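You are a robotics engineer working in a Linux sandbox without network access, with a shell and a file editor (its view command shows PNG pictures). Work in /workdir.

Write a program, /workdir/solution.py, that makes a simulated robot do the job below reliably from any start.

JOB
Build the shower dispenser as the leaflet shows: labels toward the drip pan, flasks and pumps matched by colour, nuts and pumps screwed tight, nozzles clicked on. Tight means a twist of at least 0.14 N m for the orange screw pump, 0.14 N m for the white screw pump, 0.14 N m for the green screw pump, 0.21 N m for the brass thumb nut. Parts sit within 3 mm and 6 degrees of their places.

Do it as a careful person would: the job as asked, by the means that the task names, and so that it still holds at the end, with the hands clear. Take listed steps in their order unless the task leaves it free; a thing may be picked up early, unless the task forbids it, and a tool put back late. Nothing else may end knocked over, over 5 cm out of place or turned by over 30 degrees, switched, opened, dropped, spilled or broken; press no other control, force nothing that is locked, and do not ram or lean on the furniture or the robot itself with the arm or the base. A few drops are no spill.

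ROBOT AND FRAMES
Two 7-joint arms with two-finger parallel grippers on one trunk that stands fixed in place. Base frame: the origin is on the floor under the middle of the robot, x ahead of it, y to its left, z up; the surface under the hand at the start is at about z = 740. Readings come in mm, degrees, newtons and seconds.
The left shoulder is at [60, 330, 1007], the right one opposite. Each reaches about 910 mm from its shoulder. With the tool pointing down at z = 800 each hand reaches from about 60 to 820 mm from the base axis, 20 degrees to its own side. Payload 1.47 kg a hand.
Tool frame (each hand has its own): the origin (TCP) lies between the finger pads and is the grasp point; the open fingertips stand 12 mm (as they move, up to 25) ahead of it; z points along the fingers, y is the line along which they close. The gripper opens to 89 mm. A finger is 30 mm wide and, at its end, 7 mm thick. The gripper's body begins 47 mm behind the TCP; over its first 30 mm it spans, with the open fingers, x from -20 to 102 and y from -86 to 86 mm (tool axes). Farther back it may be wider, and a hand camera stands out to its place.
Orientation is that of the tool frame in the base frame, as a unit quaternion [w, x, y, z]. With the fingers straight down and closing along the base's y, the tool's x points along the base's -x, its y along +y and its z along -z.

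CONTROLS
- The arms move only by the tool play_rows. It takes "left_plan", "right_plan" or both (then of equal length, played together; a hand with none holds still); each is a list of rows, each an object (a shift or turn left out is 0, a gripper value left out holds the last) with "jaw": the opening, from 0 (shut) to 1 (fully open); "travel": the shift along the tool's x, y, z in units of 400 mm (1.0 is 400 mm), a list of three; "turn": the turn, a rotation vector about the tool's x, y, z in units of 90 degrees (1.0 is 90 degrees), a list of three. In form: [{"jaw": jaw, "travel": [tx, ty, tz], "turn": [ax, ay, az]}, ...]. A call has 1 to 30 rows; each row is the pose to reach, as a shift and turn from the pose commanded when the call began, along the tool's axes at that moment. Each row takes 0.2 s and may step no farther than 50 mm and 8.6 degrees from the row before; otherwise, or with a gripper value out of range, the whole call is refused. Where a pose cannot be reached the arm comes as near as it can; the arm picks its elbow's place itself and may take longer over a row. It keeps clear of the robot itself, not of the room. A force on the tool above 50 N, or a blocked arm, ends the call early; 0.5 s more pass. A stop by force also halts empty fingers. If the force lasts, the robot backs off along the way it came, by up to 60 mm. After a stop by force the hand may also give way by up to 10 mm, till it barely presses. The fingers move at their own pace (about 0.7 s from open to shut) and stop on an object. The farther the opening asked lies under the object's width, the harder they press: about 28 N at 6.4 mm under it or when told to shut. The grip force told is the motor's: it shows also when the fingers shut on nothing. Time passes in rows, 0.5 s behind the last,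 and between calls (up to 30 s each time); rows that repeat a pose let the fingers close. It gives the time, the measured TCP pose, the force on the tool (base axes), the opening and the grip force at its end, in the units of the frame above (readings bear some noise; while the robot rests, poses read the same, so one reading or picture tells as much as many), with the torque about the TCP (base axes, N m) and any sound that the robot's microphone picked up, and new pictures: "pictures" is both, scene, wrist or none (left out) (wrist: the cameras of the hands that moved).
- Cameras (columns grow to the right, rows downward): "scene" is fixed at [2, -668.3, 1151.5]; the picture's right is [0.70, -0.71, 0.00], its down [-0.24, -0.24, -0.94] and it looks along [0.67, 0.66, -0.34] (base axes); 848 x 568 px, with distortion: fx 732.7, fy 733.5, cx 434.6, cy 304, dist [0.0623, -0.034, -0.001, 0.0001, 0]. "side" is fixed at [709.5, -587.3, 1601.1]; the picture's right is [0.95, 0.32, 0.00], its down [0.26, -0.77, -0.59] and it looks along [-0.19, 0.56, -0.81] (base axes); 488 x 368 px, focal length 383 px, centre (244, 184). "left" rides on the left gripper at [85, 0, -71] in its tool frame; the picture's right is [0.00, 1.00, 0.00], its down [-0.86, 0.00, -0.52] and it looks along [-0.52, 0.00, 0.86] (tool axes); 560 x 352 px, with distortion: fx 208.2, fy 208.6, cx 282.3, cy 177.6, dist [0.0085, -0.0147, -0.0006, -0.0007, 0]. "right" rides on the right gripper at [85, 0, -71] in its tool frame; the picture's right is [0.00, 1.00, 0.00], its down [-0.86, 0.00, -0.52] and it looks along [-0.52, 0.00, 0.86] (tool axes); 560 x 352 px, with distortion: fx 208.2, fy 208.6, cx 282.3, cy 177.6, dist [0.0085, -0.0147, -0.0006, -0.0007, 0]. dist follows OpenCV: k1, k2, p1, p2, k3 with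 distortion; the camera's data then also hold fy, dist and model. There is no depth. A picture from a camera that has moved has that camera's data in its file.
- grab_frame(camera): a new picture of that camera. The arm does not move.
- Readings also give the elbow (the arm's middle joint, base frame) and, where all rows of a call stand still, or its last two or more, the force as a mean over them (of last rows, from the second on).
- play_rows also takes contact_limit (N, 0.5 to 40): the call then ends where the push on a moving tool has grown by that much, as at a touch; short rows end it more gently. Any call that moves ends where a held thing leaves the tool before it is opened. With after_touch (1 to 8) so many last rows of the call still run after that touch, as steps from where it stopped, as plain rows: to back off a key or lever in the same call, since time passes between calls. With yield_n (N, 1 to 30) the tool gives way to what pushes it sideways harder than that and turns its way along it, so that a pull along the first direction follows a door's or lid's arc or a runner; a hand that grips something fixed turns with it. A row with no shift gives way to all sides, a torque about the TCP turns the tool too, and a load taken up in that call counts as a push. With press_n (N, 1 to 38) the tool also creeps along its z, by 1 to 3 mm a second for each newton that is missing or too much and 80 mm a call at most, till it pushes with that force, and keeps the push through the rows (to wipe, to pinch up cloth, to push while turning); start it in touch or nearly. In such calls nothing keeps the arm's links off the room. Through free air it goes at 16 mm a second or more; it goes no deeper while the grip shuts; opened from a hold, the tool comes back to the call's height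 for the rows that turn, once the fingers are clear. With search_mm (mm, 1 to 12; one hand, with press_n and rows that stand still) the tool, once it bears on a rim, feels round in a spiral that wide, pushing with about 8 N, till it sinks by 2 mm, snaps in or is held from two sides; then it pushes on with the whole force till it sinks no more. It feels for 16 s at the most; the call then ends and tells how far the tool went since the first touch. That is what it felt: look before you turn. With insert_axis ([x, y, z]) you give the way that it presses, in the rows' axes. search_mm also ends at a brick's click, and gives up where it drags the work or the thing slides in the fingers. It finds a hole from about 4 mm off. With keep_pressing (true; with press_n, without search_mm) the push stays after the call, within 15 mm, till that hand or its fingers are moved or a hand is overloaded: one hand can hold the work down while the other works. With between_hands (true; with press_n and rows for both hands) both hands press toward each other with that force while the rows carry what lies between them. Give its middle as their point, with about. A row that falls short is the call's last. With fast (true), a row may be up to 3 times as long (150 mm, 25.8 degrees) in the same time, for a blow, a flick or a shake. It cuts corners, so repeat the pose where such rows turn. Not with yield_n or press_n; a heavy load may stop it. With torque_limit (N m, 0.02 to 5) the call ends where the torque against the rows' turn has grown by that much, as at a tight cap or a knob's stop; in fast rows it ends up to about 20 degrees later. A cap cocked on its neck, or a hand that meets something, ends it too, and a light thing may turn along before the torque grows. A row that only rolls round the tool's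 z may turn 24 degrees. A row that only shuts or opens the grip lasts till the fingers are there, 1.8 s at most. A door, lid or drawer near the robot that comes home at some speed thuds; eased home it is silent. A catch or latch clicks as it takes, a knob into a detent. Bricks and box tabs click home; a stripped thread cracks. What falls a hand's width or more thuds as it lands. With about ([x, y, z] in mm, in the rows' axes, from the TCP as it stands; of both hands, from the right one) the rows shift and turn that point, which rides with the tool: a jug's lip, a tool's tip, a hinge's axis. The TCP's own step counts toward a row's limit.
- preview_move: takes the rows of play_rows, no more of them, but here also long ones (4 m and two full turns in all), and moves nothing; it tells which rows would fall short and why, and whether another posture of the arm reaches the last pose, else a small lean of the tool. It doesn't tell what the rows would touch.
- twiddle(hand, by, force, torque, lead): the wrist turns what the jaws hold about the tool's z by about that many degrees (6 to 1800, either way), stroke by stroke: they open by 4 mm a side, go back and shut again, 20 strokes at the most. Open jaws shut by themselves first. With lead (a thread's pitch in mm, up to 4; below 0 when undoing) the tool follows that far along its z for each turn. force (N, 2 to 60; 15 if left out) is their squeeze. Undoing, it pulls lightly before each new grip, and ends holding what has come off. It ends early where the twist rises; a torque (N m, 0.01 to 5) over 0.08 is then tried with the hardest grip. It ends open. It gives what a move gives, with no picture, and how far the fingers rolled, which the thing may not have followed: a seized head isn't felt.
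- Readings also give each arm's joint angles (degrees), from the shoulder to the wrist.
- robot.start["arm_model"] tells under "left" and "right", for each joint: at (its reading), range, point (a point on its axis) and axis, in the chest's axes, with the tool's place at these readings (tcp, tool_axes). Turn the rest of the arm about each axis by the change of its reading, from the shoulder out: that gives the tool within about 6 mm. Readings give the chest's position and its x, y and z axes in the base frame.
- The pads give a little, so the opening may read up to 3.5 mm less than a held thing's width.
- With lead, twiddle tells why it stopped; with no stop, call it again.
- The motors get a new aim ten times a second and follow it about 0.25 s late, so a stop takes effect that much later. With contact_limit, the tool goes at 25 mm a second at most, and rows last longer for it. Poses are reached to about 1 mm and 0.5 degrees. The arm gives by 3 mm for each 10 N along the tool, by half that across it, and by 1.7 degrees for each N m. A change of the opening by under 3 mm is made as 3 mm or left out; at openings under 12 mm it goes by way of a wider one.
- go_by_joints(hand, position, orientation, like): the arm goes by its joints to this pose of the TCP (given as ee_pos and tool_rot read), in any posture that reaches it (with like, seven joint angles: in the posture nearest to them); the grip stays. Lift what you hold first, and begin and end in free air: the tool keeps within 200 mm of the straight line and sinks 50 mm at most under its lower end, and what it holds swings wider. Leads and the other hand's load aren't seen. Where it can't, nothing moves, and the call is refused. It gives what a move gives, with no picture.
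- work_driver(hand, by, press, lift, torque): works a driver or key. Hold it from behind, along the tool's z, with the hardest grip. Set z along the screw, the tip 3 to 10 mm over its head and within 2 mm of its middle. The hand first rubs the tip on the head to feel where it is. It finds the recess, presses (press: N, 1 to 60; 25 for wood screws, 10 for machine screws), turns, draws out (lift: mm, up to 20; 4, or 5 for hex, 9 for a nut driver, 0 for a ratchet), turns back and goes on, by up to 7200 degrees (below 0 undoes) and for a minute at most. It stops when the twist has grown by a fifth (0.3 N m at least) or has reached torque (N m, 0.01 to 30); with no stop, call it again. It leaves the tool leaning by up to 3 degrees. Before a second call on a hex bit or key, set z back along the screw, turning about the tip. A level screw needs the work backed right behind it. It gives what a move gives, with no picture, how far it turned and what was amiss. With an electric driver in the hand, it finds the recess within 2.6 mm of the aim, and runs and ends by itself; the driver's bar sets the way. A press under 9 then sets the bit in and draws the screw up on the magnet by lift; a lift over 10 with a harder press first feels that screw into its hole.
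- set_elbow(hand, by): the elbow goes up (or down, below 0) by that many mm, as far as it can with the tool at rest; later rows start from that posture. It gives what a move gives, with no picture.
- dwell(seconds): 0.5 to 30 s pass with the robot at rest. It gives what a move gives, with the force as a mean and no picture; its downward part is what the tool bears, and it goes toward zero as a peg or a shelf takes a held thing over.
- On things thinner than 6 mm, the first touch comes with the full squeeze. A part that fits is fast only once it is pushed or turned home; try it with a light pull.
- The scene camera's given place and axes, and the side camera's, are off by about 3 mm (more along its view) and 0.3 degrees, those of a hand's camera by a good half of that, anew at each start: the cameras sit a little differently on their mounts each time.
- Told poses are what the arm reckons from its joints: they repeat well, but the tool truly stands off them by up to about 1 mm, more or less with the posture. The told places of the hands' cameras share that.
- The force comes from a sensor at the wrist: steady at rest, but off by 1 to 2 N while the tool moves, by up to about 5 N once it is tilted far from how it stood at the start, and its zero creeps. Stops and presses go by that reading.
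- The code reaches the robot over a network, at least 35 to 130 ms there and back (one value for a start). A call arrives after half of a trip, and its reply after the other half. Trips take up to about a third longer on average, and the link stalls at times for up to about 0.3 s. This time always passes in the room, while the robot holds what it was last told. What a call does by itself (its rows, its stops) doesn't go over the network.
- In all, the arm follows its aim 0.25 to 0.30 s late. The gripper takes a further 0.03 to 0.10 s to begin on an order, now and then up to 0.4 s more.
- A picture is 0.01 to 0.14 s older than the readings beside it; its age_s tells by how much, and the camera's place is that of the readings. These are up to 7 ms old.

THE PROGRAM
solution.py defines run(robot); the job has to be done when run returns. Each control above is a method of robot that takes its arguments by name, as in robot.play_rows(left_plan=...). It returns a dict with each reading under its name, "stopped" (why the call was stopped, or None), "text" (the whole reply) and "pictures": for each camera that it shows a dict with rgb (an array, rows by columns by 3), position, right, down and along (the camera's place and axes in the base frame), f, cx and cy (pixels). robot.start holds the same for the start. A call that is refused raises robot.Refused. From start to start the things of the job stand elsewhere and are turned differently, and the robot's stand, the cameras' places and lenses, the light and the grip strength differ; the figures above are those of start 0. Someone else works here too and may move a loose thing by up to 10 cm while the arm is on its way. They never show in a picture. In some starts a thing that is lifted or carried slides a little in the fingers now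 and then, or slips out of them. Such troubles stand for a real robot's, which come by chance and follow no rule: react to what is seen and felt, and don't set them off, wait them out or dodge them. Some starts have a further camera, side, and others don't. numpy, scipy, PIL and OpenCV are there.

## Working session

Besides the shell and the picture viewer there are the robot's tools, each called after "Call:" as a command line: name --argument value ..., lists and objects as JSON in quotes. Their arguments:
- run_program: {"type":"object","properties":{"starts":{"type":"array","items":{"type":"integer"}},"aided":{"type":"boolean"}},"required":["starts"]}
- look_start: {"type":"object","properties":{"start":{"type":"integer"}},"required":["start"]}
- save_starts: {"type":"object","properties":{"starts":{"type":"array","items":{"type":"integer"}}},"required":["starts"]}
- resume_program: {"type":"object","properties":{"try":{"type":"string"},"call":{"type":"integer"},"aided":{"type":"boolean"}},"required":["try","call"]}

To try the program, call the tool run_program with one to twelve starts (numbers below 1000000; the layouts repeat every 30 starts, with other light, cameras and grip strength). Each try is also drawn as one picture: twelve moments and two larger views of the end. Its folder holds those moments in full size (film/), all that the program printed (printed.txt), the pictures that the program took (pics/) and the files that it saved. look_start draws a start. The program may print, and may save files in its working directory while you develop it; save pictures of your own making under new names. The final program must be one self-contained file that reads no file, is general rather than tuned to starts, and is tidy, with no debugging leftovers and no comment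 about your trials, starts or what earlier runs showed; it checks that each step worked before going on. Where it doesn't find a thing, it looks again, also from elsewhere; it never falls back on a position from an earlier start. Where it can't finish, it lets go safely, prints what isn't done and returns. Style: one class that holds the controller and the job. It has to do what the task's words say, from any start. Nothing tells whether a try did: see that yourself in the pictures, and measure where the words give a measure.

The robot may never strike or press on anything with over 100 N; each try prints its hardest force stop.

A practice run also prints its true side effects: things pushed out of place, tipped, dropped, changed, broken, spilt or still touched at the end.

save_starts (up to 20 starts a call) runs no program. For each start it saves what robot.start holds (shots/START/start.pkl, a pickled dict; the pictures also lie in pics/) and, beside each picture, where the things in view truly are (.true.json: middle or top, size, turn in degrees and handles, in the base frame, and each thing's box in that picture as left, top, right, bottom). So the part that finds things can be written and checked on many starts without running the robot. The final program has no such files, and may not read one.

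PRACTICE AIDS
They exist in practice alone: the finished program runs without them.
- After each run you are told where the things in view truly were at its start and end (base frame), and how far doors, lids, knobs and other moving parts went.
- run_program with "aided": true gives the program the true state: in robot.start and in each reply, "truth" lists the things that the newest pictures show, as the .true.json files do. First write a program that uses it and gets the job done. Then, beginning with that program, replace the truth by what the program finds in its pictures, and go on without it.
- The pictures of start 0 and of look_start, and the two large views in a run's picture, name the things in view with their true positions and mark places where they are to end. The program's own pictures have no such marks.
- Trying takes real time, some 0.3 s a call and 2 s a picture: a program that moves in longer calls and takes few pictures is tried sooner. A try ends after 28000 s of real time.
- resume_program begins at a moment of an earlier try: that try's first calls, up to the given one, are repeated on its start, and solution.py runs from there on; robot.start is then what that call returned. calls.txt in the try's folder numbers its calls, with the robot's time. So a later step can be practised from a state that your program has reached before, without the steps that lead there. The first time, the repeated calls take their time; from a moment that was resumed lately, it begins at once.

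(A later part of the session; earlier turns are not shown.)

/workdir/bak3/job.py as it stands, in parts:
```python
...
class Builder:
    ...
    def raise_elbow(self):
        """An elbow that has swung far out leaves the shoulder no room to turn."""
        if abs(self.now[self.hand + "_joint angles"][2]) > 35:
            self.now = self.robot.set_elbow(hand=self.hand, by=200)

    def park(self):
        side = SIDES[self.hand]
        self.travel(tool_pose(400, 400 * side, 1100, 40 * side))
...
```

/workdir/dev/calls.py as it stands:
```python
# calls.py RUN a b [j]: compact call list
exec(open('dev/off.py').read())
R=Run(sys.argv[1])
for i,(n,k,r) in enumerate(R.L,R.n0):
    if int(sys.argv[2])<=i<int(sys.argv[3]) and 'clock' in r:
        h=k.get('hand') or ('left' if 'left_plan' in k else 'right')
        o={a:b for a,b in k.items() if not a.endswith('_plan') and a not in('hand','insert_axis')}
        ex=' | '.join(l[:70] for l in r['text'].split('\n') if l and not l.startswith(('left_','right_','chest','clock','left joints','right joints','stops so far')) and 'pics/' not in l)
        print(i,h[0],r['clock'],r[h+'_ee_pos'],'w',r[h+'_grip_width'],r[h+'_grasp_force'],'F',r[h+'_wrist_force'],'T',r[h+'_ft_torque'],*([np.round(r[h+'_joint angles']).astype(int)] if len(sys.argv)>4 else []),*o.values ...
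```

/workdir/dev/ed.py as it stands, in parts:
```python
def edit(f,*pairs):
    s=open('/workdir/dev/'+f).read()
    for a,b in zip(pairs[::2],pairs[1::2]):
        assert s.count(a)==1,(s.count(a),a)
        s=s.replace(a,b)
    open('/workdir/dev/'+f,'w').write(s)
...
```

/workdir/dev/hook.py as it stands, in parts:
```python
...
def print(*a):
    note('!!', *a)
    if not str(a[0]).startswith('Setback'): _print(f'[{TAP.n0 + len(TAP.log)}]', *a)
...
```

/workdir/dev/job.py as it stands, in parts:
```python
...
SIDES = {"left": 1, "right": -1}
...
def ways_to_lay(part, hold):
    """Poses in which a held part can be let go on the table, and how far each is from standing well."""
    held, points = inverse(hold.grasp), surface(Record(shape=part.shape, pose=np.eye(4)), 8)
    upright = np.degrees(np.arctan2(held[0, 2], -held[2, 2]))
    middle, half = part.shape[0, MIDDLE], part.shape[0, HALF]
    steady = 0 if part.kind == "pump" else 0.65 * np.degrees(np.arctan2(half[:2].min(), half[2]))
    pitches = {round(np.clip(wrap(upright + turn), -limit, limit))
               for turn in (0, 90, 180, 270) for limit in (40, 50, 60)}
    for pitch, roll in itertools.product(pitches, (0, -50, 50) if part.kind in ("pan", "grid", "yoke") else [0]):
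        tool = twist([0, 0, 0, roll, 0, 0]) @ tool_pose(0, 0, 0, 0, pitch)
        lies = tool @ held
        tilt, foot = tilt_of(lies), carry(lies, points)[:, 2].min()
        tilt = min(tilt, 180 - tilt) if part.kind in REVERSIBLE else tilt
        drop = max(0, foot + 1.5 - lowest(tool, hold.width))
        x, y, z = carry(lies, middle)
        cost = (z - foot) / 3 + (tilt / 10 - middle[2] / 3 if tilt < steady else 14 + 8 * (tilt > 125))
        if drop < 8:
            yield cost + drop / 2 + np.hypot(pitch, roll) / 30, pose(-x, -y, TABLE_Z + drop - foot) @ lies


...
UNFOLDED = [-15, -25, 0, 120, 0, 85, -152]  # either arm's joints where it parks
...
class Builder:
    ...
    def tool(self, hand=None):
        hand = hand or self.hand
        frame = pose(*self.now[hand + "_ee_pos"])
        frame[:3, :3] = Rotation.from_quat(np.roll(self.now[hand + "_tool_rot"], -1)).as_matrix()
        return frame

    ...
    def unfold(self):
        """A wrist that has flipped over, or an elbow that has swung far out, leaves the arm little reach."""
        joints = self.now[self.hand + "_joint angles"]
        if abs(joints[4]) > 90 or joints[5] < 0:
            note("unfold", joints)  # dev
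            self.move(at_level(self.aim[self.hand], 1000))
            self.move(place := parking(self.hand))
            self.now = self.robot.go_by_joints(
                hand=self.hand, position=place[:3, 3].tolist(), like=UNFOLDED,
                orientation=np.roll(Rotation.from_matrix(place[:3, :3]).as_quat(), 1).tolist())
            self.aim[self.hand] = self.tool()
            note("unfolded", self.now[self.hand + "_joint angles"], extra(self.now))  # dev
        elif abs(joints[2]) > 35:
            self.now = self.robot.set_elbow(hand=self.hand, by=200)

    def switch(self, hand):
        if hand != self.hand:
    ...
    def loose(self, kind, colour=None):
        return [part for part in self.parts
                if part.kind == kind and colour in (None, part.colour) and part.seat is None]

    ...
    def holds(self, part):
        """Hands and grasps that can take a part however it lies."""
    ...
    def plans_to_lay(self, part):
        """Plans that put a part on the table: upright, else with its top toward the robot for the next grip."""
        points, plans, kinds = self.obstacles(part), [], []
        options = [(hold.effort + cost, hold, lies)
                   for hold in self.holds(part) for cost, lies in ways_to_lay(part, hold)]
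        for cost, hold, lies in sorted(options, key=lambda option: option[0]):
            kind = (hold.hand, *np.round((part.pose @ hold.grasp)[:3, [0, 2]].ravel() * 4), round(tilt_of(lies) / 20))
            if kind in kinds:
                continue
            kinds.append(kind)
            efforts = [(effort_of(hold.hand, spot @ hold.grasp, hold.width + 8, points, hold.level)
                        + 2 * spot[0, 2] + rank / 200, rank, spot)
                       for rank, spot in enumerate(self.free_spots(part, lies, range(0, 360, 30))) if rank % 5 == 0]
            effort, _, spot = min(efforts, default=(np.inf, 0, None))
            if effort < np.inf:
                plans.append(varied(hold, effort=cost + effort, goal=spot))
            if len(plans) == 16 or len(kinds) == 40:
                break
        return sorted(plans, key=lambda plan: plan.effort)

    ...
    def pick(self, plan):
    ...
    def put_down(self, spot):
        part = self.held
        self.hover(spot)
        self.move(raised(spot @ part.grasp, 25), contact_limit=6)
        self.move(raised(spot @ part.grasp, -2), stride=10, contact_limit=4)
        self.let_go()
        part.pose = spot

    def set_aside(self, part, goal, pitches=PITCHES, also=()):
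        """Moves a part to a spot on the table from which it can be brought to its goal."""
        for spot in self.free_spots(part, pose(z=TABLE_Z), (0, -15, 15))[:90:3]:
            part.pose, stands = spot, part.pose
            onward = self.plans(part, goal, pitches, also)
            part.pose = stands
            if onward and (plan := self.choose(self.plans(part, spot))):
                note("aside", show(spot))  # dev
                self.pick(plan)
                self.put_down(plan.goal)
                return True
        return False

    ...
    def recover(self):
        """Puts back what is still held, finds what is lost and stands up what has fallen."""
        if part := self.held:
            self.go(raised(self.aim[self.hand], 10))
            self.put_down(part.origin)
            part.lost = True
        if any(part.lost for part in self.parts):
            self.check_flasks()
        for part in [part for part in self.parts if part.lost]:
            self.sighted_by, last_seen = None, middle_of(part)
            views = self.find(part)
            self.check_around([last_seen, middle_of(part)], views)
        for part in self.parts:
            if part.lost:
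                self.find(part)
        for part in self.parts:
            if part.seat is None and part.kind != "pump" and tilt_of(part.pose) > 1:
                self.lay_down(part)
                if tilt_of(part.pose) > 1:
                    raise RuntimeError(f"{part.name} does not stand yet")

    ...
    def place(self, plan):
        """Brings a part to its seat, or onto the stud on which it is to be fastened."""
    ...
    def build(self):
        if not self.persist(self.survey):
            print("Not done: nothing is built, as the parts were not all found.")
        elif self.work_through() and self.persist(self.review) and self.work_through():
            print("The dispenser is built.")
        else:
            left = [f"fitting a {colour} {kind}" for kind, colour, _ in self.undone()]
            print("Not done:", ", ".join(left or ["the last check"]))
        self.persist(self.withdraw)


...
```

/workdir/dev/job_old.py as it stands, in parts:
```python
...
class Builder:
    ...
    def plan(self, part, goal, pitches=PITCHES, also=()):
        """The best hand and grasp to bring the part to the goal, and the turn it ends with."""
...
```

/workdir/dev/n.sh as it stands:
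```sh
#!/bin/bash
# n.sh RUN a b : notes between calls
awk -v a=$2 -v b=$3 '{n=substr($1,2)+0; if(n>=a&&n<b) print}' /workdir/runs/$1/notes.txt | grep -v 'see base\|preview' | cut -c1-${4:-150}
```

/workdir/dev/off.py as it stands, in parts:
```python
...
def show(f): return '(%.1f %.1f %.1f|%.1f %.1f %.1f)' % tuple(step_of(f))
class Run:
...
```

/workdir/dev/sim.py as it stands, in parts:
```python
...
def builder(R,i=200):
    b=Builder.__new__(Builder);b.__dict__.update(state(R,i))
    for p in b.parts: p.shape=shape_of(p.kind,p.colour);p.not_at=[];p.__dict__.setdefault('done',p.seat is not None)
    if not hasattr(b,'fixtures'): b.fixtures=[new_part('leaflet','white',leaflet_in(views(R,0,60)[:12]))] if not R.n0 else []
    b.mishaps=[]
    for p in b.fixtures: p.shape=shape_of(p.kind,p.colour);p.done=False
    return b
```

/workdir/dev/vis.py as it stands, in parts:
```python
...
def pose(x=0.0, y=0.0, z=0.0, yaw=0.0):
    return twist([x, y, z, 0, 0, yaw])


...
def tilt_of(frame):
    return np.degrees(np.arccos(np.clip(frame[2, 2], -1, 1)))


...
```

```bash
cd /workdir; bash dev/n.sh 042_start98 300 470 230 | head -50; python3 dev/calls.py 042_start98 366 388 | cut -c1-260
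```

```text
[307]   judge (469.0 398.7 762.1|24.4 -128.3 11.5) tilt 130 q0.45 e236 s0.91
[307]   judge (466.5 393.8 740.8|-0.0 -0.0 -157.6) tilt 0 q0.20 e68 s0.66
[307]   judge (465.9 393.7 739.5|-0.0 -0.0 -158.2) tilt 0 q0.19 e51 s0.70
[307]   judge (447.2 394.4 753.1|-106.0 -20.2 -122.3) tilt 82 q0.23 e87 s0.77
[307]   judge (465.6 401.1 767.9|173.6 34.5 -3.9) tilt 176 q0.25 e67 s0.64
[307]   judge (469.0 398.7 762.0|24.4 -128.3 11.5) tilt 130 q0.45 e235 s0.91
[307]   judge (470.4 401.1 770.3|30.6 -150.9 4.3) tilt 154 q0.27 e78 s0.76
[307]   judge (450.8 390.8 741.5|-73.4 -14.9 -142.2) tilt 55 q0.19 e49 s0.69
[307]   judge (450.5 390.0 738.4|-8.4 41.1 20.8) tilt 42 q0.20 e52 s0.64
[307]   judge (469.0 398.7 762.1|152.7 29.1 -70.9) tilt 130 q0.45 e236 s0.91
[307] found the grid (469.0 398.7 762.1|24.4 -128.3 11.5) 130 [459.31 394.81 753.22] 0.45
[307] !! Setback: the grid does not stand yet.
[307] holds 51
[308] plan ('left', np.float64(3.0), np.float64(-0.0), np.float64(-3.0), np.float64(31.0), np.float64(25.0), np.float64(52.0)) 20.5
[308] lay (473.8 450.0 760.7|4.5 -39.8 -12.4) 40 tilts 44 50
[313]  see grid 1 (0.2 2.6 0.3|0.2 -0.0 -0.2) q0.43 s0.95
[315]  see grid 1 (-0.0 -1.3 0.0|-0.1 0.0 0.1) q0.29 s0.93
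[317]  grip 14.7 (0.3 0.3 0.2|-0.0 -0.0 0.1)
[319]  convey [28 35 37 37 37]
[321]  slide [ 0.3 -0.3  0.6] 0.66 0.65
[341]   spot [432. 456. 744.] 0.84
[341]   spot [426. 390. 744.] 0.74
[341]   spot [444. 510. 744.] 0.72
[341]   judge (469.6 450.3 757.1|2.3 -37.6 -7.1) tilt 38 q0.00 e-34 s0.13
[341]   judge (440.5 455.2 739.9|0.0 0.0 172.1) tilt 0 q0.20 e37 s0.58
[341]   judge (440.5 455.2 739.9|0.0 0.0 172.1) tilt 0 q0.20 e35 s0.58
[341]   judge (440.5 455.2 739.9|0.0 0.0 -7.9) tilt 0 q0.20 e35 s0.54
[341]   judge (438.6 452.3 758.1|-11.0 -158.4 -2.2) tilt 159 q0.25 e48 s0.76
[341]   judge (437.7 452.7 767.5|-12.0 -169.5 -0.1) tilt 170 q0.29 e74 s0.79
[341]   judge (433.5 456.1 765.5|-11.2 -164.8 -1.3) tilt 165 q0.39 e128 s0.62
[341]   judge (437.1 453.4 757.7|-140.0 9.7 105.1) tilt 106 q0.51 e194 s0.83
[341]   judge (437.7 453.4 757.8|-7.5 -108.3 -5.3) tilt 108 q0.51 e187 s0.85
[341]   judge (441.9 455.1 762.3|-9.3 -131.4 -3.7) tilt 132 q0.36 e94 s0.87
[341]   judge (412.3 460.6 748.1|5.5 74.7 -6.7) tilt 75 q0.00 e-2 s0.61
[341]   judge (412.1 457.9 748.5|105.6 -7.4 137.9) tilt 75 q0.00 e-1 s0.62
[341]   judge (436.4 453.5 757.4|-7.2 -103.4 -5.4) tilt 104 q0.56 e257 s0.80
[361]   judge (433.1 453.5 758.0|-5.1 -93.9 -6.6) tilt 94 q0.31 e160 s0.55
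[361]   judge (433.7 450.3 736.8|0.0 0.0 172.1) tilt 0 q0.24 e125 s0.70
[361]   judge (433.7 450.5 736.8|0.0 0.0 -7.9) tilt 0 q0.24 e133 s0.70
[361]   judge (419.6 455.0 753.6|117.8 -7.4 127.7) tilt 85 q0.28 e129 s0.78
[361]   judge (436.1 446.8 752.7|-7.7 -89.7 -5.8) tilt 90 q0.22 e81 s0.67
[361]   judge (441.6 452.5 762.0|-159.5 10.9 74.6) tilt 130 q0.38 e198 s0.90
[361]   judge (441.5 452.5 761.1|-157.4 10.5 78.3) tilt 127 q0.41 e218 s0.90
[361]   judge (424.7 452.0 740.5|3.5 41.7 -7.0) tilt 42 q0.19 e40 s0.73
[361]   judge (425.1 454.2 742.1|67.7 -4.8 159.1) tilt 46 q0.19 e39 s0.74
[361]   judge (441.4 452.5 761.1|-8.5 -126.9 -4.8) tilt 127 q0.40 e219 s0.88
[361] found the grid (441.5 452.5 761.1|-157.4 10.5 78.3) 127 [430.64 454.07 752.83] 0.41
[361] !! Setback: the grid does not stand yet.
[361] holds 51
[363] plan ('left', np.float64(2.0), np.float64(1.0), np.float64(-3.0), np.float64(28.0), np.float64(32.0), np.float64(52.0)) 19.2
366 l 1039.3 [389.2, 464.0, 927.8] w 88.8 0.1 F [-0.4, 0.8, 0.2] T [-0.11, -0.02, -0.09] 8 
367 l 1040.4 [389.3, 464.0, 927.9] w 88.8 0.0 F [-0.4, 0.8, 0.0] T [-0.11, -0.03, -0.1] wrist 
368 l 1046.6 [387.9, 463.3, 820.0] w 21.6 0.0 F [-0.5, 0.8, 0.0] T [-0.11, -0.05, -0.09] 8 
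369 l 1047.6 [387.8, 463.2, 820.0] w 21.6 0.0 F [-0.5, 0.8, 0.0] T [-0.1, -0.05, -0.09] wrist 
370 l 1051.3 [425.2, 479.3, 774.0] w 21.6 0.1 F [-0.6, 0.8, 0.0] T [-0.11, -0.04, -0.1] 6 
371 l 1052.5 [425.2, 479.4, 773.9] w 14.7 28.1 F [-0.6, 0.9, 0.1] T [-0.1, -0.04, -0.08] 
372 l 1053.6 [425.2, 479.4, 773.9] w 14.7 27.6 F [-0.5, 1.0, 0.0] T [-0.12, -0.05, -0.1] wrist 
373 l 1055.2 [410.3, 472.9, 792.6] w 14.7 28.2 F [-0.4, 0.8, -0.8] T [-0.09, -0.03, -0.1] 10 
374 l 1059.4 [496.5, 458.1, 811.2] w 14.7 28.2 F [-0.3, 0.8, -0.8] T [-0.03, -0.03, 0.11] 
375 l 1060.5 [496.4, 458.4, 811.3] w 14.7 27.7 F [-0.6, 0.8, -0.7] T [-0.01, -0.06, 0.1] wrist 
376 l 1061.6 [496.4, 458.4, 811.3] w 14.7 27.7 F [-0.5, 0.7, -0.7] T [-0.01, -0.06, 0.1] 
377 l 1062.7 [496.1, 458.5, 799.3] w 14.7 28.0 F [-0.4, 0.8, -0.6] T [-0.01, -0.07, 0.11] 6 
378 l 1064.7 [496.5, 458.0, 775.8] w 14.7 28.0 F [-0.4, 1.0, 0.1] T [0.02, 0.0, 0.09] 4 stopped in row 3 (left hand): the force on the tool changed by as much
379 l 1065.9 [496.5, 458.0, 775.8] w 23.1 0.0 F [-0.4, 0.7, 0.0] T [-0.04, -0.04, 0.1] 
380 l 1066.9 [526.0, 475.1, 804.8] w 23.1 0.0 F [-0.6, 0.7, -0.2] T [-0.03, -0.06, 0.09] 
382 l 1068.7 [526.1, 476.0, 929.5] w 23.1 0.1 F [-1.0, 0.9, -0.1] T [-0.04, -0.09, 0.11] 
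383 l 1072.3 [468.4, 389.6, 929.5] w 88.8 0.0 F [-0.5, 1.0, -0.1] T [-0.15, -0.07, 0.01] 
384 l 1073.1 [468.6, 389.7, 928.7] w 88.8 0.0 F [-0.4, 0.8, 0.0] T [-0.13, -0.07, 0.0] 8 
385 l 1074.2 [468.6, 389.7, 928.8] w 88.8 0.0 F [-0.5, 0.9, 0.1] T [-0.13, -0.07, 0.0] wrist 
386 l 1075.1 [468.6, 389.7, 928.8] w 88.8 0.1 F [-0.4, 0.9, 0.0] T [-0.14, -0.06, 0.01] 200 left hand out of reach, approached as far as the arm can: row 1
```

```bash
cd /workdir; sed -n 1,200p dev/vis.py
```

```text
"""Builds the shower dispenser in the order of its leaflet.

The parts are found with the hand cameras: first by colour, then exactly by laying the edges
of their known shapes onto the pictures. Each part is looked at again before it is gripped,
in the hand, and in its place. Lengths are in mm, angles in degrees, poses are 4 x 4 matrices.
"""
import functools
import itertools
from types import SimpleNamespace as Record

import cv2
import numpy as np
from scipy import ndimage, spatial
from scipy.spatial.transform import Rotation

# ---------------------------------------------------------------------------------- poses

UP = np.array([0.0, 0.0, 1.0])


def pose(x=0.0, y=0.0, z=0.0, yaw=0.0):
    return twist([x, y, z, 0, 0, yaw])


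def twist(step):
    """The pose made of a shift and a rotation vector."""
    result = np.eye(4)
    result[:3, :3] = Rotation.from_rotvec(step[3:], degrees=True).as_matrix()
    result[:3, 3] = step[:3]
    return result


def step_of(frame):
    return np.r_[frame[:3, 3], Rotation.from_matrix(frame[:3, :3]).as_rotvec(degrees=True)]


def inverse(frame):
    return np.linalg.inv(frame)


def carry(frame, points):
    return np.asarray(points, float) @ frame[:3, :3].T + frame[:3, 3]


def unit(vectors):
    return vectors / (np.linalg.norm(vectors, axis=-1, keepdims=True) + 1e-12)


def wrap(angle, period=360):
    return (angle + period / 2) % period - period / 2


def yaw_of(frame):
    return np.degrees(np.arctan2(frame[1, 0], frame[0, 0]))


def tilt_of(frame):
    return np.degrees(np.arccos(np.clip(frame[2, 2], -1, 1)))


# --------------------------------------------------------------------------------- shapes
# A shape is a list of upright blocks and rods in the part's frame, whose origin is the middle
# of its foot. On the built dispenser x points from the drip pan to the flasks. Colours are
# given as ratios to the colour of the table.

COLOURS = {
    "black": (0.27, 0.29, 0.33), "steel": (1.1, 1.2, 1.42), "white": (1.05, 1.13, 1.27),
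    "blue": (0.3, 0.5, 1.0), "orange": (1.0, 0.58, 0.25), "green": (0.33, 0.66, 0.5),
    "brass": (1.0, 0.82, 0.25), "wood": (0.85, 0.68, 0.55), "hole": (0.16, 0.16, 0.16),
}
MIRRORED = 0.65  # upright faces of steel show the table, darkened by this much
ROUND, MIDDLE, HALF, COLOUR, BEVEL = 0, slice(1, 4), slice(4, 7), slice(7, 10), 10
PLATE, FLASK_X, FLASK_PITCH, PAN_X, POST_Y = 12.0, 28.0, 68.0, -34.1, 122.0
SHOULDER, NECK_TOP, SLEEVE_TOP, POST_TOP, TUBE = 105.3, 127.0, 106.0, 138.0, 71.5
POCKETS = (FLASK_PITCH, 0, -FLASK_PITCH)


def block(x, y, low, high, depth, width, colour, bevel=0.0):
    return [(0, x, y, (low + high) / 2, depth / 2, width / 2, (high - low) / 2,
             *np.log(COLOURS[colour]), bevel)]


def rod(x, y, low, high, diameter, colour, bevel=0.0):
    return [(1, *block(x, y, low, high, diameter, diameter, colour, bevel)[0][1:])]


def spots(x, ys, height, diameter, colour="hole"):
    return sum((rod(x, y, height, height + 0.05, diameter, colour) for y in ys), [])


def walls(x, y, high, depth, width, wall, colour="black", low=PLATE):
    return sum((block(x + side * (depth + wall) / 2, y, low, high, wall, width + 2 * wall, colour)
                + block(x, y + side * (width + wall) / 2, low, high, depth, wall, colour)
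                for side in (-1, 1)), [])


def shape_of(kind, colour):
    posts = (-POST_Y, POST_Y)
    return np.array({
        "base": block(-0.8, 0, 0, PLATE, 125, 280, "steel", 1) + walls(PAN_X, 0, 17, 44, 172, 2.6)
        + sum((walls(FLASK_X, y, 25.4, 46, 46, 3.4) for y in POCKETS), [])
        + sum((rod(FLASK_X, y, PLATE, POST_TOP, 8.2, "steel") for y in posts), []),
        "pan": block(0, 0, 0, 3.6, 42, 170, "blue", 1.5) + walls(0, 0, 19.5, 37, 165, 2.3, "blue", 3.6),
        "grid": block(0, 0, 12.7, 14.7, 33, 161, "steel") + block(0, 0, 14.7, 30, 5.8, 23, "steel")
        + block(14.5, 0, 0, 12.7, 1.5, 156, "steel") + block(-14.5, 0, 0, 12.7, 1.5, 156, "steel")
        + spots(0, (-68, -48, -28, 28, 48, 68), 14.7, 9.2),
        "flask": block(0, 0, 0, SHOULDER, 44, 44, colour, 4.5)
        + rod(0, 0, SHOULDER, NECK_TOP, 23.4, colour) + spots(0, [0], NECK_TOP, 17.4),
        "sleeve": rod(0, 0, 0, SLEEVE_TOP, 22, "black"),
        "yoke": block(0, 0, 0, 6, 38, 272, "steel") + spots(0, POCKETS, 6, 26) + spots(0, posts, 6, 8.8),
        "nut": rod(0, 0, 0, 20, 28, "brass", 1) + spots(0, [0], -0.05, 9),
        "pump": rod(0, 0, 0, 18, 32.3, colour, 2.5) + rod(0, 0, 18, 24.5, 14.6, "black")
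        + rod(0, 0, 24.5, 34.5, 8, "white") + rod(0, 0, -TUBE, 0, 5, "white"),
        "nozzle": rod(0, 0, 0, 18, 22.2, "black") + block(-25, 0, 11.5, 17, 30, 7.4, "black", 1),
        "rack": block(0, 0, 0, 4, 76, 190, "wood") + block(0, 0, 73, 81.3, 50, 190, "wood")
        + block(0, 89, 4, 73, 50, 12, "wood") + block(0, -89, 4, 73, 50, 12, "wood"),
        "leaflet": block(0, 0, 0, 330, 10, 436, "white"),
        "trestle": block(0, 0, 0, 4, 14, 180, "wood")
        + block(0, 95, 0, 16, 50, 12, "wood") + block(0, -95, 0, 16, 50, 12, "wood"),
    }[kind], float)


def new_part(kind, colour, place):
    name = f"the {colour} {kind}" if kind in ("flask", "pump") else f"the {kind}"
    return Record(kind=kind, colour=colour, name=name, shape=shape_of(kind, colour), pose=place,
                  seat=None, done=False, lost=False, tried=[], not_at=[])


def varied(record, **changes):
    return Record(**{**vars(record), **changes})


def has_colour(shape, colour):
    return (shape[:, COLOUR] == np.log(COLOURS[colour])).all(1)


def corners_of(shape):
    return shape[:, None, MIDDLE] + shape[:, None, HALF] * list(itertools.product((-1, 1), repeat=3))


def middle_of(part):
    return carry(part.pose, part.shape[0, MIDDLE])


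def surface(thing, spacing=6):
    """Points all over a thing's surface, in the base frame."""
    found = []
    for solid in thing.shape:
        grid = np.stack(np.meshgrid(*[np.linspace(-1, 1, 2 + int(2 * half / spacing)) for half in solid[HALF]]), -1)
        grid = grid[abs(grid).max(-1) == 1]
        if solid[ROUND]:
            grid[:, :2] = unit(grid[:, :2]) * abs(grid[:, :2]).max(1, keepdims=True)
        found.append(solid[MIDDLE] + grid * solid[HALF])
    return carry(thing.pose, np.vstack(found))


def fingertip(opening):
    """How far the fingertips stand ahead of the TCP: the fingers swing on 55 mm links."""
    return np.sqrt(55 ** 2 - (opening / 2 - 9) ** 2) - 30.0


@functools.lru_cache(64)
def gripper_shape(opening):
    """The fingers, then the body, the box on its back, the camera and the wrist."""
    tip, pad = fingertip(opening), opening / 2
    inner, outer = min(pad + 8, 20), pad + 42
    fingers = [(0, pad + 3.5, tip - 39, tip, 30, 7, "black"),
               (0, pad + 9.5, tip - 39, tip - 7, 17, 7, "black"),
               (0, pad + 11, tip - 52, tip - 39, 37, 16, "black"),
               (0, (inner + outer) / 2, -95, tip - 47, 37, outer - inner, "black")]
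    solids = [block(x, side * y, *rest) for x, y, *rest in fingers for side in (-1, 1)]
    solids += [block(0, 0, -71, -47, 48, 102, "white"), block(0, 0, -160, -71, 74, 104, "white"),
               block(-47, 0, -115, -73, 24, 38, "black"), block(70, 0, -115, -63, 66, 30, "black"),
               rod(0, 0, -215, -160, 96, "white"), rod(0, 0, -300, -215, 170, "white")]
    return np.array(sum(solids, []))


# ------------------------------------------------------------------------------- pictures

MOUNT = np.array([[0, -0.8556, -0.5176, 85], [1, 0, 0, 0], [0, -0.5176, 0.8556, -71], [0, 0, 0, 1]])
TONES = np.array([[0.2, 0.2, 0.2], [0.7, 0, -0.7], [-0.41, 0.82, -0.41]])
SAMPLE = 0.25  # pixels between the samples across an edge


def project(view, points):
    """Pixels of points given in the camera's frame."""
    lens = view.lens
    k1, k2, p1, p2, k3 = lens.get("dist", np.zeros(5))
    x, y = (np.clip(points[..., i] / np.maximum(points[..., 2], 1), -1.8, 1.8) for i in (0, 1))
    r = x * x + y * y
    scale = 1 + r * (k1 + r * (k2 + r * k3))
    u = lens["f"] * (x * scale + 2 * p1 * x * y + p2 * (r + 2 * x * x)) + lens["cx"]
    v = lens.get("fy", lens["f"]) * (y * scale + p1 * (r + 2 * y * y) + 2 * p2 * x * y) + lens["cy"]
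    return np.stack([u, v], -1) - 0.5


def in_picture(view, points, border=3):
    pixels = project(view, points)
    size = np.array(view.image.shape[1::-1])
    return (points[..., 2] > 25) & ((pixels > border) & (pixels < size - 1 - border)).all(-1)
```

```bash
cd /workdir; python3 dev/calls.py 042_start97 596 625 j | cut -c1-250; grep -n "unfold" runs/*/notes.txt | cut -c1-220 | head; grep -n "found the grid" runs/028*/notes.txt runs/041_start80/notes.txt runs/021_start46/notes.txt | cut -c1-200; cat dev/x_68.py; cat dev/hook.py
```

```text
596 l 1411.7 [495.3, 267.1, 863.4] w 88.7 0.0 F [-0.7, 0.2, 0.2] T [-0.06, -0.14, 0.0] [ 135   -5 -127  132   -5   45  -52] 200 left hand out of reach, approached as far as the arm can: row 1
598 l 1412.8 [494.9, 268.4, 924.0] w 88.7 0.1 F [-0.8, 0.2, 0.1] T [-0.06, -0.14, -0.01] [ 140    4 -132  128    4   55  -59] 
599 l 1415.6 [428.7, 274.0, 924.1] w 88.7 0.1 F [-0.4, 0.0, 0.1] T [-0.04, -0.08, 0.0] [ 134   26 -128  140   23   59   16] 
600 l 1418.7 [428.8, 272.8, 863.2] w 88.7 0.1 F [-0.5, 0.3, 0.1] T [-0.07, -0.11, -0.01] [ 129   18 -121  145   21   46   18] 8 
601 l 1419.7 [428.8, 272.8, 863.5] w 88.7 0.1 F [-0.6, 0.3, 0.1] T [-0.07, -0.12, 0.0] [ 129   18 -121  145   21   46   18] wrist 
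602 l 1420.8 [428.9, 273.9, 862.6] w 88.7 0.0 F [-0.5, 0.1, 0.4] T [-0.04, -0.1, 0.01] [ 142   13 -133  145   14   45   24] 200 left hand out of reach, approached as far as the arm can: row 1
604 l 1421.9 [429.1, 273.2, 924.5] w 88.7 0.1 F [-0.5, 0.2, 0.3] T [-0.06, -0.1, -0.01] [ 144   21 -137  140   17   57   21] 
605 l 1424.7 [465.5, 329.3, 923.8] w 88.7 0.1 F [-0.4, 0.1, -0.2] T [-0.04, -0.09, -0.01] [ 121   17 -124  134   17   57  103] 
606 l 1427.8 [464.7, 329.9, 862.7] w 88.7 0.1 F [-0.4, 0.3, 0.3] T [-0.07, -0.11, 0.0] [ 114    8 -114  139   10   44  108] 8 
607 l 1428.8 [464.7, 330.0, 862.8] w 88.7 0.0 F [-0.4, 0.3, 0.2] T [-0.07, -0.11, 0.0] [ 114    8 -114  139   11   44  108] wrist 
608 l 1433.9 [464.7, 330.0, 862.8] w 88.7 0.0 F [-0.4, 0.3, 0.2] T [-0.06, -0.1, 0.0] [ 114    8 -114  139   11   44  108] 200 left hand out of reach, approached as far as the arm can: row 1
610 l 1435.0 [465.2, 330.0, 924.1] w 88.7 0.1 F [-0.6, 0.2, -0.3] T [-0.05, -0.13, 0.0] [ 120   18 -123  134   18   57  102] 
611 l 1439.0 [539.1, 93.8, 928.9] w 88.7 0.0 F [-0.1, 0.5, -0.1] T [-0.1, -0.05, 0.02] [ 150  -30 -113  104  -30   66   36] 
612 l 1441.6 [581.6, -40.3, 932.7] w 88.7 0.1 F [-0.6, 0.2, 0.3] T [-0.06, -0.12, -0.01] [176 -70 -89  67 -71  98 -18] left hand out of reach, approached as far as the arm can: row 10 (row 
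613 l 1442.4 [581.8, -40.1, 932.6] w 88.7 0.1 F [-0.7, 0.1, 0.1] T [-0.06, -0.13, 0.0] [176 -70 -90  67 -71  98 -19] left hand out of reach, approached as far as the arm can: row 1 (row 1
614 l 1443.6 [581.7, -40.0, 932.6] w 88.7 0.0 F [-0.6, 0.0, 0.0] T [-0.03, -0.13, 0.0] [176 -69 -92  68 -69  97 -19] 200 left hand out of reach, approached as far as the arm can: row 1
616 l 1444.5 [582.1, -40.7, 932.4] w 88.7 0.1 F [-0.2, 0.2, 0.0] T [-0.05, -0.06, 0.01] [175 -69 -91  68 -69  96 -20] left hand out of reach, approached as far as the arm can: row 1 (row 1
617 l 1445.3 [582.1, -40.8, 932.7] w 88.7 0.0 F [-0.4, 0.0, 0.1] T [-0.02, -0.08, 0.01] [175 -69 -91  68 -69  96 -20] left hand out of reach, approached as far as the arm can: row 1 (row 1
618 l 1446.4 [582.1, -40.8, 932.7] w 88.7 0.1 F [-0.3, 0.1, 0.2] T [-0.04, -0.06, 0.01] [175 -69 -91  68 -69  96 -20] 200 left hand out of reach, approached as far as the arm can: row 1
620 l 1447.3 [582.1, -40.8, 932.7] w 88.7 0.0 F [-0.6, 0.1, 0.2] T [-0.04, -0.11, 0.01] [175 -69 -91  68 -69  96 -20] left hand out of reach, approached as far as the arm can: row 1 (row 1
621 l 1448.2 [583.0, -41.3, 932.7] w 88.7 0.1 F [-0.4, 0.2, 0.2] T [-0.06, -0.08, 0.01] [175 -69 -91  68 -70  96 -20] left hand out of reach, approached as far as the arm can: row 1 (row 1
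622 l 1449.3 [582.9, -41.4, 932.7] w 88.7 0.0 F [-0.3, 0.4, 0.2] T [-0.08, -0.08, 0.0] [175 -69 -91  68 -70  96 -20] 200 left hand out of reach, approached as far as the arm can: row 1
624 l 1450.2 [582.9, -41.4, 932.7] w 88.7 0.1 F [-0.3, 0.5, 0.2] T [-0.1, -0.07, 0.0] [175 -69 -91  68 -70  96 -21] left hand out of reach, approached as far as the arm can: row 1 (row 1
runs/032_start50/notes.txt:2:[452] unfold [27.6, 32.7, -28.9, 93.9, -162.3, -58.0, 163.2]
runs/032_start50/notes.txt:3:[455] unfolded [-12.5, -25.2, 0.5, 119.4, 0.4, 85.6, -152.3] 
runs/033_start55/notes.txt:218:[377] unfold [14.7, 11.9, 11.1, 139.5, -105.1, 49.4, -33.7]
runs/033_start55/notes.txt:219:[380] unfolded [-12.7, -25.0, 0.9, 119.2, 0.3, 85.8, -151.9] 
runs/033_start56/notes.txt:325:[505] unfold [81.1, -24.9, -86.1, 167.6, -169.3, 46.8, 148.3]
runs/033_start56/notes.txt:326:[509] unfolded [-12.1, -24.9, 0.3, 119.1, 0.2, 85.9, -152.0] 
runs/033_start56/notes.txt:383:[553] unfold [29.5, 6.4, -45.8, 89.6, -175.5, -86.0, 23.9]
runs/033_start56/notes.txt:384:[556] unfolded [-12.0, -25.1, 0.2, 119.3, 0.2, 85.7, -151.8] 
runs/033_start58/notes.txt:124:[249] unfold [90.3, -31.1, -70.7, 162.8, -131.0, 47.7, -51.4]
runs/033_start58/notes.txt:125:[252] unfolded [-12.1, -24.9, 0.5, 119.2, 0.1, 85.7, -151.7] 
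runs/028_start48/notes.txt:28:[385] found the grid (408.2 -11.6 756.6|-118.1 -6.9 -128.6) 85 [421.71  -9.95 757.82] 0.65
runs/028_start48/notes.txt:64:[441] found the grid (435.1 272.9 740.0|0.0 0.0 179.8) 0 [435.12 272.95 753.7 ] 0.74
runs/041_start80/notes.txt:67:[126] found the grid (509.0 -8.0 757.0|0.0 0.0 179.1) 0 [508.97  -7.96 770.67] 0.88
runs/021_start46/notes.txt:66:[101] found the grid (460.1 -100.9 740.0|-0.0 -0.0 -176.5) 0 [ 460.15 -100.94  753.7 ] 0.77
robot.n0=318; b.hand='left'; b.aim={h:b.tool(h) for h in SIDES}
w=b.loose('flask','white')[0]; w.origin=w.pose; b.held=w
w.grasp=pose(z=25.7)@grasp_of(GRIPS['flask'],90,0); w.first_grasp=w.grasp; w.first_view=b.look(); w.pose=b.tool()@inverse(w.grasp)
try: b.insert(b.base.pose@pose(FLASK_X,0,PLATE),14)
except RuntimeError as e: print('Setback',e)


# ---- dev only
import pickle, base64, traceback, time, zlib
np.set_printoptions(suppress=True, linewidth=200, precision=2)
DEV = True; NOTES = []; TAP = None
def note(*a): NOTES.append(f'[{TAP.n0 + len(TAP.log)}] ' + ' '.join(str(x) for x in a))
_print = print
def print(*a):
    note('!!', *a)
    if not str(a[0]).startswith('Setback'): _print(f'[{TAP.n0 + len(TAP.log)}]', *a)
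def show(f):
    s = step_of(f); return '(%.1f %.1f %.1f|%.1f %.1f %.1f)' % tuple(s)
def extra(r):
    return ' | '.join(l[:400] for l in r['text'].split('\n') if l and not l.startswith(('left_', 'right_', 'chest', 'clock', 'left joints', 'right joints')))
class Tap:
    def __init__(s, robot): s.r, s.start, s.log, s.n0 = robot, robot.start, [], 0
    def __getattr__(s, n):
        f = getattr(s.r, n)
        if not callable(f) or n == 'Refused': return f
        def g(**k):
            r = f(**k); d = dict(r)
            d['pictures'] = {h: {**p, 'rgb': cv2.imencode('.png', np.asarray(p['rgb']))[1]} for h, p in r.get('pictures', {}).items()}
            s.log.append((n, k, d)); return r
        return g
FITS = []; _fit = fit
def fit(part, views, others, freedoms):
    before = part.pose; q = _fit(part, views, others, freedoms)
    FITS.append((TAP.n0 + len(TAP.log), part.kind, part.colour, before, part.pose, q, [(v.call, v.mount) for v in views], [(o.kind, o.colour, o.pose) for o in others if o is not part], freedoms))
    return q
LASTVIEW = [None]; _look = Builder.look
def look(self):
    v = _look(self); v.call = TAP.n0 + len(TAP.log) - 1; LASTVIEW[0] = v; return v
Builder.look = look
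def run(robot):
    global TAP
    tap = TAP = Tap(robot); b = Builder(tap); first = 0; cps = {}
    def cp(i):
        for p in b.parts:
            if p is not b.held: p.first_view = p.last_view = None
        cps[i] = pickle.dumps((i, tap.n0 + len(tap.log), {k: v for k, v in b.__dict__.items() if k not in ('robot', 'now', 'survey', 'persist')}))
    def persist(action):
        if action.__name__ == 'advance':
            steps = list(b.steps()); k, c, seat = b.undone()[0]; i = [(s[0], *s[2][:3, 3]) for s in steps].index((k, *seat[:3, 3]))
            if i not in cps: cp(i)
            if i >= LAST: raise SystemExit('last')
            note(f'== step {i} {k} {c} t={b.now.get("clock")} cpu={time.process_time():.0f}')
        return Builder.persist(b, action)
    try:
        if STATE:
            first, tap.n0, st = pickle.loads(zlib.decompress(base64.b64decode(STATE))); b.__dict__.update(st)
            b.__dict__.setdefault('fixtures', [])
            for p in b.parts + b.fixtures: p.shape = shape_of(p.kind, p.colour); p.not_at = []; p.__dict__.setdefault('done', p.seat is not None and not p.lost)
        else:
            b.survey()
        if EXTRA: exec(EXTRA, globals(), dict(b=b, robot=tap, cp=cp))
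        b.survey = lambda: None; b.persist = persist
        b.build()
    except (Exception, SystemExit):
        note(traceback.format_exc()); print(traceback.format_exc()[-160:])
    cp(200)
    open('notes.txt', 'w').write('\n'.join(NOTES) + '\n')
    pickle.dump(cps, open('cps.pkl', 'wb')); pickle.dump((tap.log, FITS, tap.n0), open('log.pkl', 'wb'))
```

```bash
cd /workdir; cat dev/ed.py; cat > /tmp/e1.py <<'EOF'
exec(open('/workdir/dev/ed.py').read())
edit('job.py',
'''        joints = self.now[self.hand + "_joint angles"]
        if abs(joints[4]) > 90 or joints[5] < 0:
''','''        if abs(self.now[self.hand + "_joint angles"][2]) > 35:
            self.now = self.robot.set_elbow(hand=self.hand, by=200)
        joints = self.now[self.hand + "_joint angles"]
        if abs(joints[2]) > 80 or abs(joints[4]) > 90 or joints[5] < 0:
''',
'''            self.now = self.robot.go_by_joints(
                hand=self.hand, position=place[:3, 3].tolist(), like=UNFOLDED,
                orientation=np.roll(Rotation.from_matrix(place[:3, :3]).as_quat(), 1).tolist())
''','''            with contextlib.suppress(self.robot.Refused):
                self.now = self.robot.go_by_joints(
                    hand=self.hand, position=place[:3, 3].tolist(), like=UNFOLDED,
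                    orientation=np.roll(Rotation.from_matrix(place[:3, :3]).as_quat(), 1).tolist())
''',
'''        elif abs(joints[2]) > 35:
            self.now = self.robot.set_elbow(hand=self.hand, by=200)

''','''
''',
'''            self.put_down(part.origin)
            part.lost = True
        if any(''','''            self.put_down(part.origin)
            part.lost = True
        self.unfold()
        if any(''',
'''np.arctan2(half[:2].min(), half[2]))''','''np.arctan2(half[:2].min(), middle[2]))''',
'''        options = [(hold.effort + cost, hold, lies)
                   for hold in self.holds(part) for cost, lies in ways_to_lay(part, hold)]
''','''        options = [(hold.effort + cost + 3 * part.laid.count(round(tilt_of(lies) / 20)), hold, lies)
                   for hold in self.holds(part) for cost, lies in ways_to_lay(part, hold)]
''',
'''            self.pick(plan)
            self.put_down(plan.goal)
        elif plan''','''            self.pick(plan)
            self.put_down(plan.goal)
            part.laid.append(round(tilt_of(plan.goal) / 20))
        elif plan''',
'''f"fitting a {colour} {kind}"''','''f"fitting the {colour} {kind}"''')
edit('vis.py','import functools\n','import contextlib\nimport functools\n','tried=[], not_at=[])','tried=[], laid=[], not_at=[])')
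edit('hook.py',"p.not_at = [];","p.not_at = []; p.laid = [];")
EOF
python3 /tmp/e1.py; grep -n "def unfold" -A 18 dev/job.py; cat dev/build.py; cat dev/sim.py
```

```text
def edit(f,*pairs):
    s=open('/workdir/dev/'+f).read()
    for a,b in zip(pairs[::2],pairs[1::2]):
        assert s.count(a)==1,(s.count(a),a)
        s=s.replace(a,b)
    open('/workdir/dev/'+f,'w').write(s)
def between(f,a,b,new):
    s=open('/workdir/dev/'+f).read();assert s.count(a)==1,(s.count(a),a);i=s.index(a);j=s.index(b,i) if b else len(s)
    open('/workdir/dev/'+f,'w').write(s[:i]+new+s[j:])
385:    def unfold(self):
386-        """A wrist that has flipped over, or an elbow that has swung far out, leaves the arm little reach."""
387-        if abs(self.now[self.hand + "_joint angles"][2]) > 35:
388-            self.now = self.robot.set_elbow(hand=self.hand, by=200)
389-        joints = self.now[self.hand + "_joint angles"]
390-        if abs(joints[2]) > 80 or abs(joints[4]) > 90 or joints[5] < 0:
391-            note("unfold", joints)  # dev
392-            self.move(at_level(self.aim[self.hand], 1000))
393-            self.move(place := parking(self.hand))
394-            with contextlib.suppress(self.robot.Refused):
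395-                self.now = self.robot.go_by_joints(
396-                    hand=self.hand, position=place[:3, 3].tolist(), like=UNFOLDED,
397-                    orientation=np.roll(Rotation.from_matrix(place[:3, :3]).as_quat(), 1).tolist())
398-            self.aim[self.hand] = self.tool()
399-            note("unfolded", self.now[self.hand + "_joint angles"], extra(self.now))  # dev
400-
401-    def switch(self, hand):
402-        if hand != self.hand:
403-            self.travel(parking(self.hand))
# build.py [final] [from=RUN:STEP] [last=N] [extra=FILE]
import sys,pickle,base64,zlib,glob
a=dict(x.split('=') if '=' in x else (x,1) for x in sys.argv[1:])
s=''.join(open('/workdir/dev/'+f).read() for f in('vis.py','vis2.py','vis3.py','job.py'))
if 'final' in a:
    s=''.join(l for l in s.splitlines(True) if not l.rstrip().endswith('# dev'))
else:
    st=''
    if 'from' in a:
        r,i=a['from'].split(':');d=glob.glob(f'/workdir/runs/{r}')[0];c=pickle.load(open(d+'/cps.pkl','rb'))[int(i)]
        st=base64.b64encode(zlib.compress(c)).decode();print('resume',d,'call',pickle.loads(c)[1])
    s+=open('/workdir/dev/hook.py').read()+f"STATE={st!r}\nLAST={a.get('last',99)}\nFIRST={a.get('first',-1)}\nEXTRA={open(a['extra']).read() if 'extra' in a else ''!r}\n"
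open('/workdir/solution.py','w').write(s);compile(s,'s','exec')
exec(open('dev/off.py').read());exec(open('dev/job.py').read());DEV=False
def builder(R,i=200):
    b=Builder.__new__(Builder);b.__dict__.update(state(R,i))
    for p in b.parts: p.shape=shape_of(p.kind,p.colour);p.not_at=[];p.__dict__.setdefault('done',p.seat is not None)
    if not hasattr(b,'fixtures'): b.fixtures=[new_part('leaflet','white',leaflet_in(views(R,0,60)[:12]))] if not R.n0 else []
    b.mishaps=[]
    for p in b.fixtures: p.shape=shape_of(p.kind,p.colour);p.done=False
    return b
```

```bash
cd /workdir; sed -i 's/p.not_at=\[\];/p.not_at=[];p.laid=[];/' dev/sim.py; head -30 dev/off.py; cat > /tmp/t1.py <<'EOF'
exec(open('dev/sim.py').read())
R=Run('042_start98'); b=builder(R,200)
g=[p for p in b.parts if p.kind=='grid'][0]; g.lost=False; g.tried=[]
print(show(g.pose), tilt_of(g.pose))
for p in b.plans_to_lay(g)[:8]: print(round(p.effort,1), p.hand, p.width, show(p.goal), round(tilt_of(p.goal)), round(180-tilt_of(g.pose@p.grasp)), round(180-tilt_of(p.goal@p.grasp)))
EOF
OMP_NUM_THREADS=1 python3 /tmp/t1.py; grep -n "== step\|Setback" runs/042_start98/notes.txt | head -20; grep -n "== step\|Setback" runs/042_start97/notes.txt | head -40
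```

```text
import pickle,json,glob,time,sys
exec(open('dev/vis.py').read()+open('dev/vis2.py').read()+open('dev/vis3.py').read())
note=print
np.set_printoptions(suppress=True,linewidth=200,precision=2)
def mkview(r,h,mount=MOUNT):
    p=r['pictures'][h];tool=np.eye(4);tool[:3,:3]=Rotation.from_matrix(np.array([p['right'],p['down'],p['along']]).T@MOUNT[:3,:3].T).as_matrix();tool[:3,3]=r[h+'_ee_pos']
    rgb=p['rgb'] if p['rgb'].ndim==3 else cv2.imdecode(p['rgb'],1)
    return Record(image=cv2.GaussianBlur(rgb.astype('f4'),(0,0),.6),rgb=rgb,lens=p,tool=tool,mount=mount,opening=r[h+'_grip_width'],hand=h,masks=None,layers={},tint=None)
def truth(s):
    al={}
    for f in glob.glob(f'shots/{s%30}/pics/*.true.json'):
        for t in json.load(open(f))['things']: al[(t['name'],tuple(t['centre']))]=t
    out=[]
    for t in al.values():
        k=[k for k in OUTLINES if k in t['name']][-1] if 'yoke' not in t['name'] else 'yoke'
        x,y,z=t['centre'];a=t['yaw']+90
        if k=='nozzle': x+=14.5*np.cos(np.radians(a));y+=14.5*np.sin(np.radians(a))
        out.append((k,x,y,a))
    return out
def draw(view,parts,sc=2,only=None):
    im=cv2.resize(view.rgb,None,fx=sc,fy=sc,interpolation=cv2.INTER_CUBIC)
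    for p in only or parts:
        t=trace(view,p,parts,2)
        if t:
            for u,o,w in zip(t.pixel,t.offset,t.weight): cv2.circle(im,tuple(np.round(u*sc+(sc-1)/2).astype(int)),1,(0,255,255) if abs(o)<.9 and w>.3 else (255,0,255),-1)
    return im
def show(f): return '(%.1f %.1f %.1f|%.1f %.1f %.1f)' % tuple(step_of(f))
class Run:
    def __init__(s,name):
        s.d=glob.glob(f'runs/{name}')[0];x=pickle.load(open(s.d+'/log.pkl','rb'));s.L,s.F=x[:2];s.n0=x[2] if len(x)>2 else 0
(430.9 428.9 759.6|-5.6 -114.6 -4.7) 114.7240403928955
holds 108
28.4 left 14.7 (508.7 425.0 757.8|0.7 -90.0 -0.7) 90 46 40
28.4 left 14.7 (478.7 375.0 764.7|4.7 -89.9 -4.7) 90 25 5
28.9 left 14.7 (478.7 375.0 764.7|4.7 -89.9 -4.7) 90 27 5
28.9 left 14.7 (508.7 425.0 757.8|0.7 -90.0 -0.7) 90 46 40
29.0 left 24 (478.7 425.0 756.4|-0.0 -89.7 -0.0) 90 10 15
29.3 left 14.7 (478.7 375.0 764.7|4.7 -89.9 -4.7) 90 27 15
29.5 left 14.7 (508.7 425.0 757.8|0.7 -90.0 -0.7) 90 54 50
30.0 left 14.7 (478.7 375.0 764.7|4.7 -89.9 -4.7) 90 38 25
21:[51] == step 0 pan blue t=111.9 cpu=34
33:[82] == step 1 grid steel t=172.8 cpu=40
40:[93] !! Setback: test drop of grid.
95:[175] !! Setback: the grid is not to be found.
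131:[221] !! Setback: the grid did not come between the fingers.
195:[307] !! Setback: the grid does not stand yet.
231:[361] !! Setback: the grid does not stand yet.
267:[419] !! Setback: the grid does not stand yet.
303:[480] !! Setback: the grid does not stand yet.
340:[542] !! Setback: the grid does not stand yet.
376:[599] !! Setback: the grid does not stand yet.
412:[659] !! Setback: the grid does not stand yet.
20:[29] == step 0 pan blue t=54.8 cpu=35
28:[45] !! Setback: test drop of pan.
110:[162] == step 1 grid steel t=433.6 cpu=164
117:[172] !! Setback: test drop of grid.
159:[237] == step 2 flask orange t=627.9 cpu=226
179:[285] == step 3 flask white t=729.0 cpu=232
187:[297] !! Setback: test drop of flask.
263:[386] !! Setback: the white flask does not stand yet.
316:[470] == step 4 flask green t=1161.2 cpu=327
328:[497] == step 5 sleeve black t=1212.8 cpu=331
335:[508] !! Setback: test drop of sleeve.
406:[614] !! Setback: the left hand did not get where it should.
409:[618] !! Setback: the left hand did not get where it should.
412:[622] !! Setback: the left hand did not get where it should.
415:[626] !! Setback: the left hand did not get where it should.
418:[630] !! Setback: the left hand did not get where it should.
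421:[634] !! Setback: the left hand did not get where it should.
424:[638] !! Setback: the left hand did not get where it should.
427:[642] !! Setback: the left hand did not get where it should.
430:[646] !! Setback: the left hand did not get where it should.
```

```bash
cd /workdir; cat > dev/x_98.py <<'EOF'
robot.n0=307; b.hand='left'; b.aim={h:b.tool(h) for h in SIDES}
g=b.loose('grid')[0]; g.pose=pose(469,398,740); g.lost=True
EOF
python3 dev/build.py from=042_start98:1 last=2 extra=dev/x_98.py; python3 dev/calls.py 042_start98 304 308 | cut -c1-160
```

```text
resume /workdir/runs/042_start98 call 82
304 l 844.7 [457.0, 379.8, 923.5] w 88.8 0.1 F [-0.3, 0.8, -0.2] T [-0.12, -0.05, 0.0] 
305 l 849.3 [456.8, 380.1, 823.2] w 88.8 0.1 F [-0.2, 0.7, -0.3] T [-0.11, -0.04, 0.01] 8 
306 l 850.3 [456.8, 380.2, 823.3] w 88.8 0.2 F [-0.3, 0.8, -0.1] T [-0.13, -0.05, 0.0] wrist 
```

Call:
resume_program --try "042_start98" --call 307

```text
start 98: the program ran to its end; ended at 1312 s after 178 calls; force stops 0; side effects: none; picture: runs/043_start98/film.png
truly, at the start (base frame, mm): dispenser base middle [579.0, -1.0, 809.0], turned -84.0 degrees; square shampoo flask middle [666.0, 378.0, 803.0], turned -102.0 degrees; square conditioner flask middle [643.0, 222.0, 803.0], turned -116.0 degrees; square body wash flask middle [721.0, 187.0, 803.0], turned -118.0 degrees; yoke plate middle [715.0, 0.0, 759.0], turned -90.0 degrees; post sleeve middle [579.0, 254.0, 793.0], turned -108.0 degrees; post sleeve middle [636.0, 309.0, 793.0], turned -60.0 degrees; blue drip pan middle [420.0, 308.0, 750.0], turned -86.0 degrees; drip grid middle [449.0, 83.0, 755.0], turned -95.0 degrees; orange screw pump middle [670.0, -300.0, 803.0], turned -90.0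 degrees; black nozzle middle [508.0, -245.0, 749.0], turned -136.0 degrees; white screw pump middle [670.0, -360.0, 803.0], turned -90.0 degrees; black nozzle middle [513.0, -301.0, 749.0], turned -90.0 degrees; green screw pump middle [670.0, -240.0, 803.0], turned -90.0 degrees; black nozzle middle [512.0, -410.0, 749.0], turned -102.0 degrees; brass thumb nut middle [418.0, -154.0, 750.0], turned -119.0 degrees
truly, at the end (base frame, mm): dispenser base middle [579.0, -1.0, 809.0], turned -84.0 degrees; square shampoo flask middle [666.0, 378.0, 803.0], turned -102.0 degrees; square conditioner flask middle [643.0, 222.0, 803.0], turned -116.0 degrees; square body wash flask middle [721.0, 187.0, 803.0], turned -118.0 degrees; yoke plate middle [715.0, 0.0, 759.0], turned -90.0 degrees; post sleeve middle [579.0, 254.0, 793.0], turned -108.0 degrees; post sleeve middle [636.0, 309.0, 793.0], turned -60.0 degrees; blue drip pan middle [546.0, -4.0, 762.0], turned -84.0 degrees; drip grid middle [546.0, -4.0, 771.0], turned -84.0 degrees; orange screw pump middle [670.0, -300.0, 803.0], turned -90.0 degrees; black nozzle middle [508.0, -245.0, 749.0], turned -136.0 degrees; white screw pump middle [670.0, -360.0, 803.0], turned -90.0 degrees; black nozzle middle [513.0, -301.0, 749.0], turned -90.0 degrees; green screw pump middle [670.0, -240.0, 803.0], turned -90.0 degrees; black nozzle middle [512.0, -410.0, 749.0], turned -102.0 degrees; brass thumb nut middle [418.0, -154.0, 750.0], turned -119.0 degrees
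[485] ^^^^^^^^^^^^
  File "solution.py", line 2046, in persist
    if i >= LAST: raise SystemExit('last')
                  ^^^^^^^^^^^^^^^^^^^^^^^^
SystemExit: last
```

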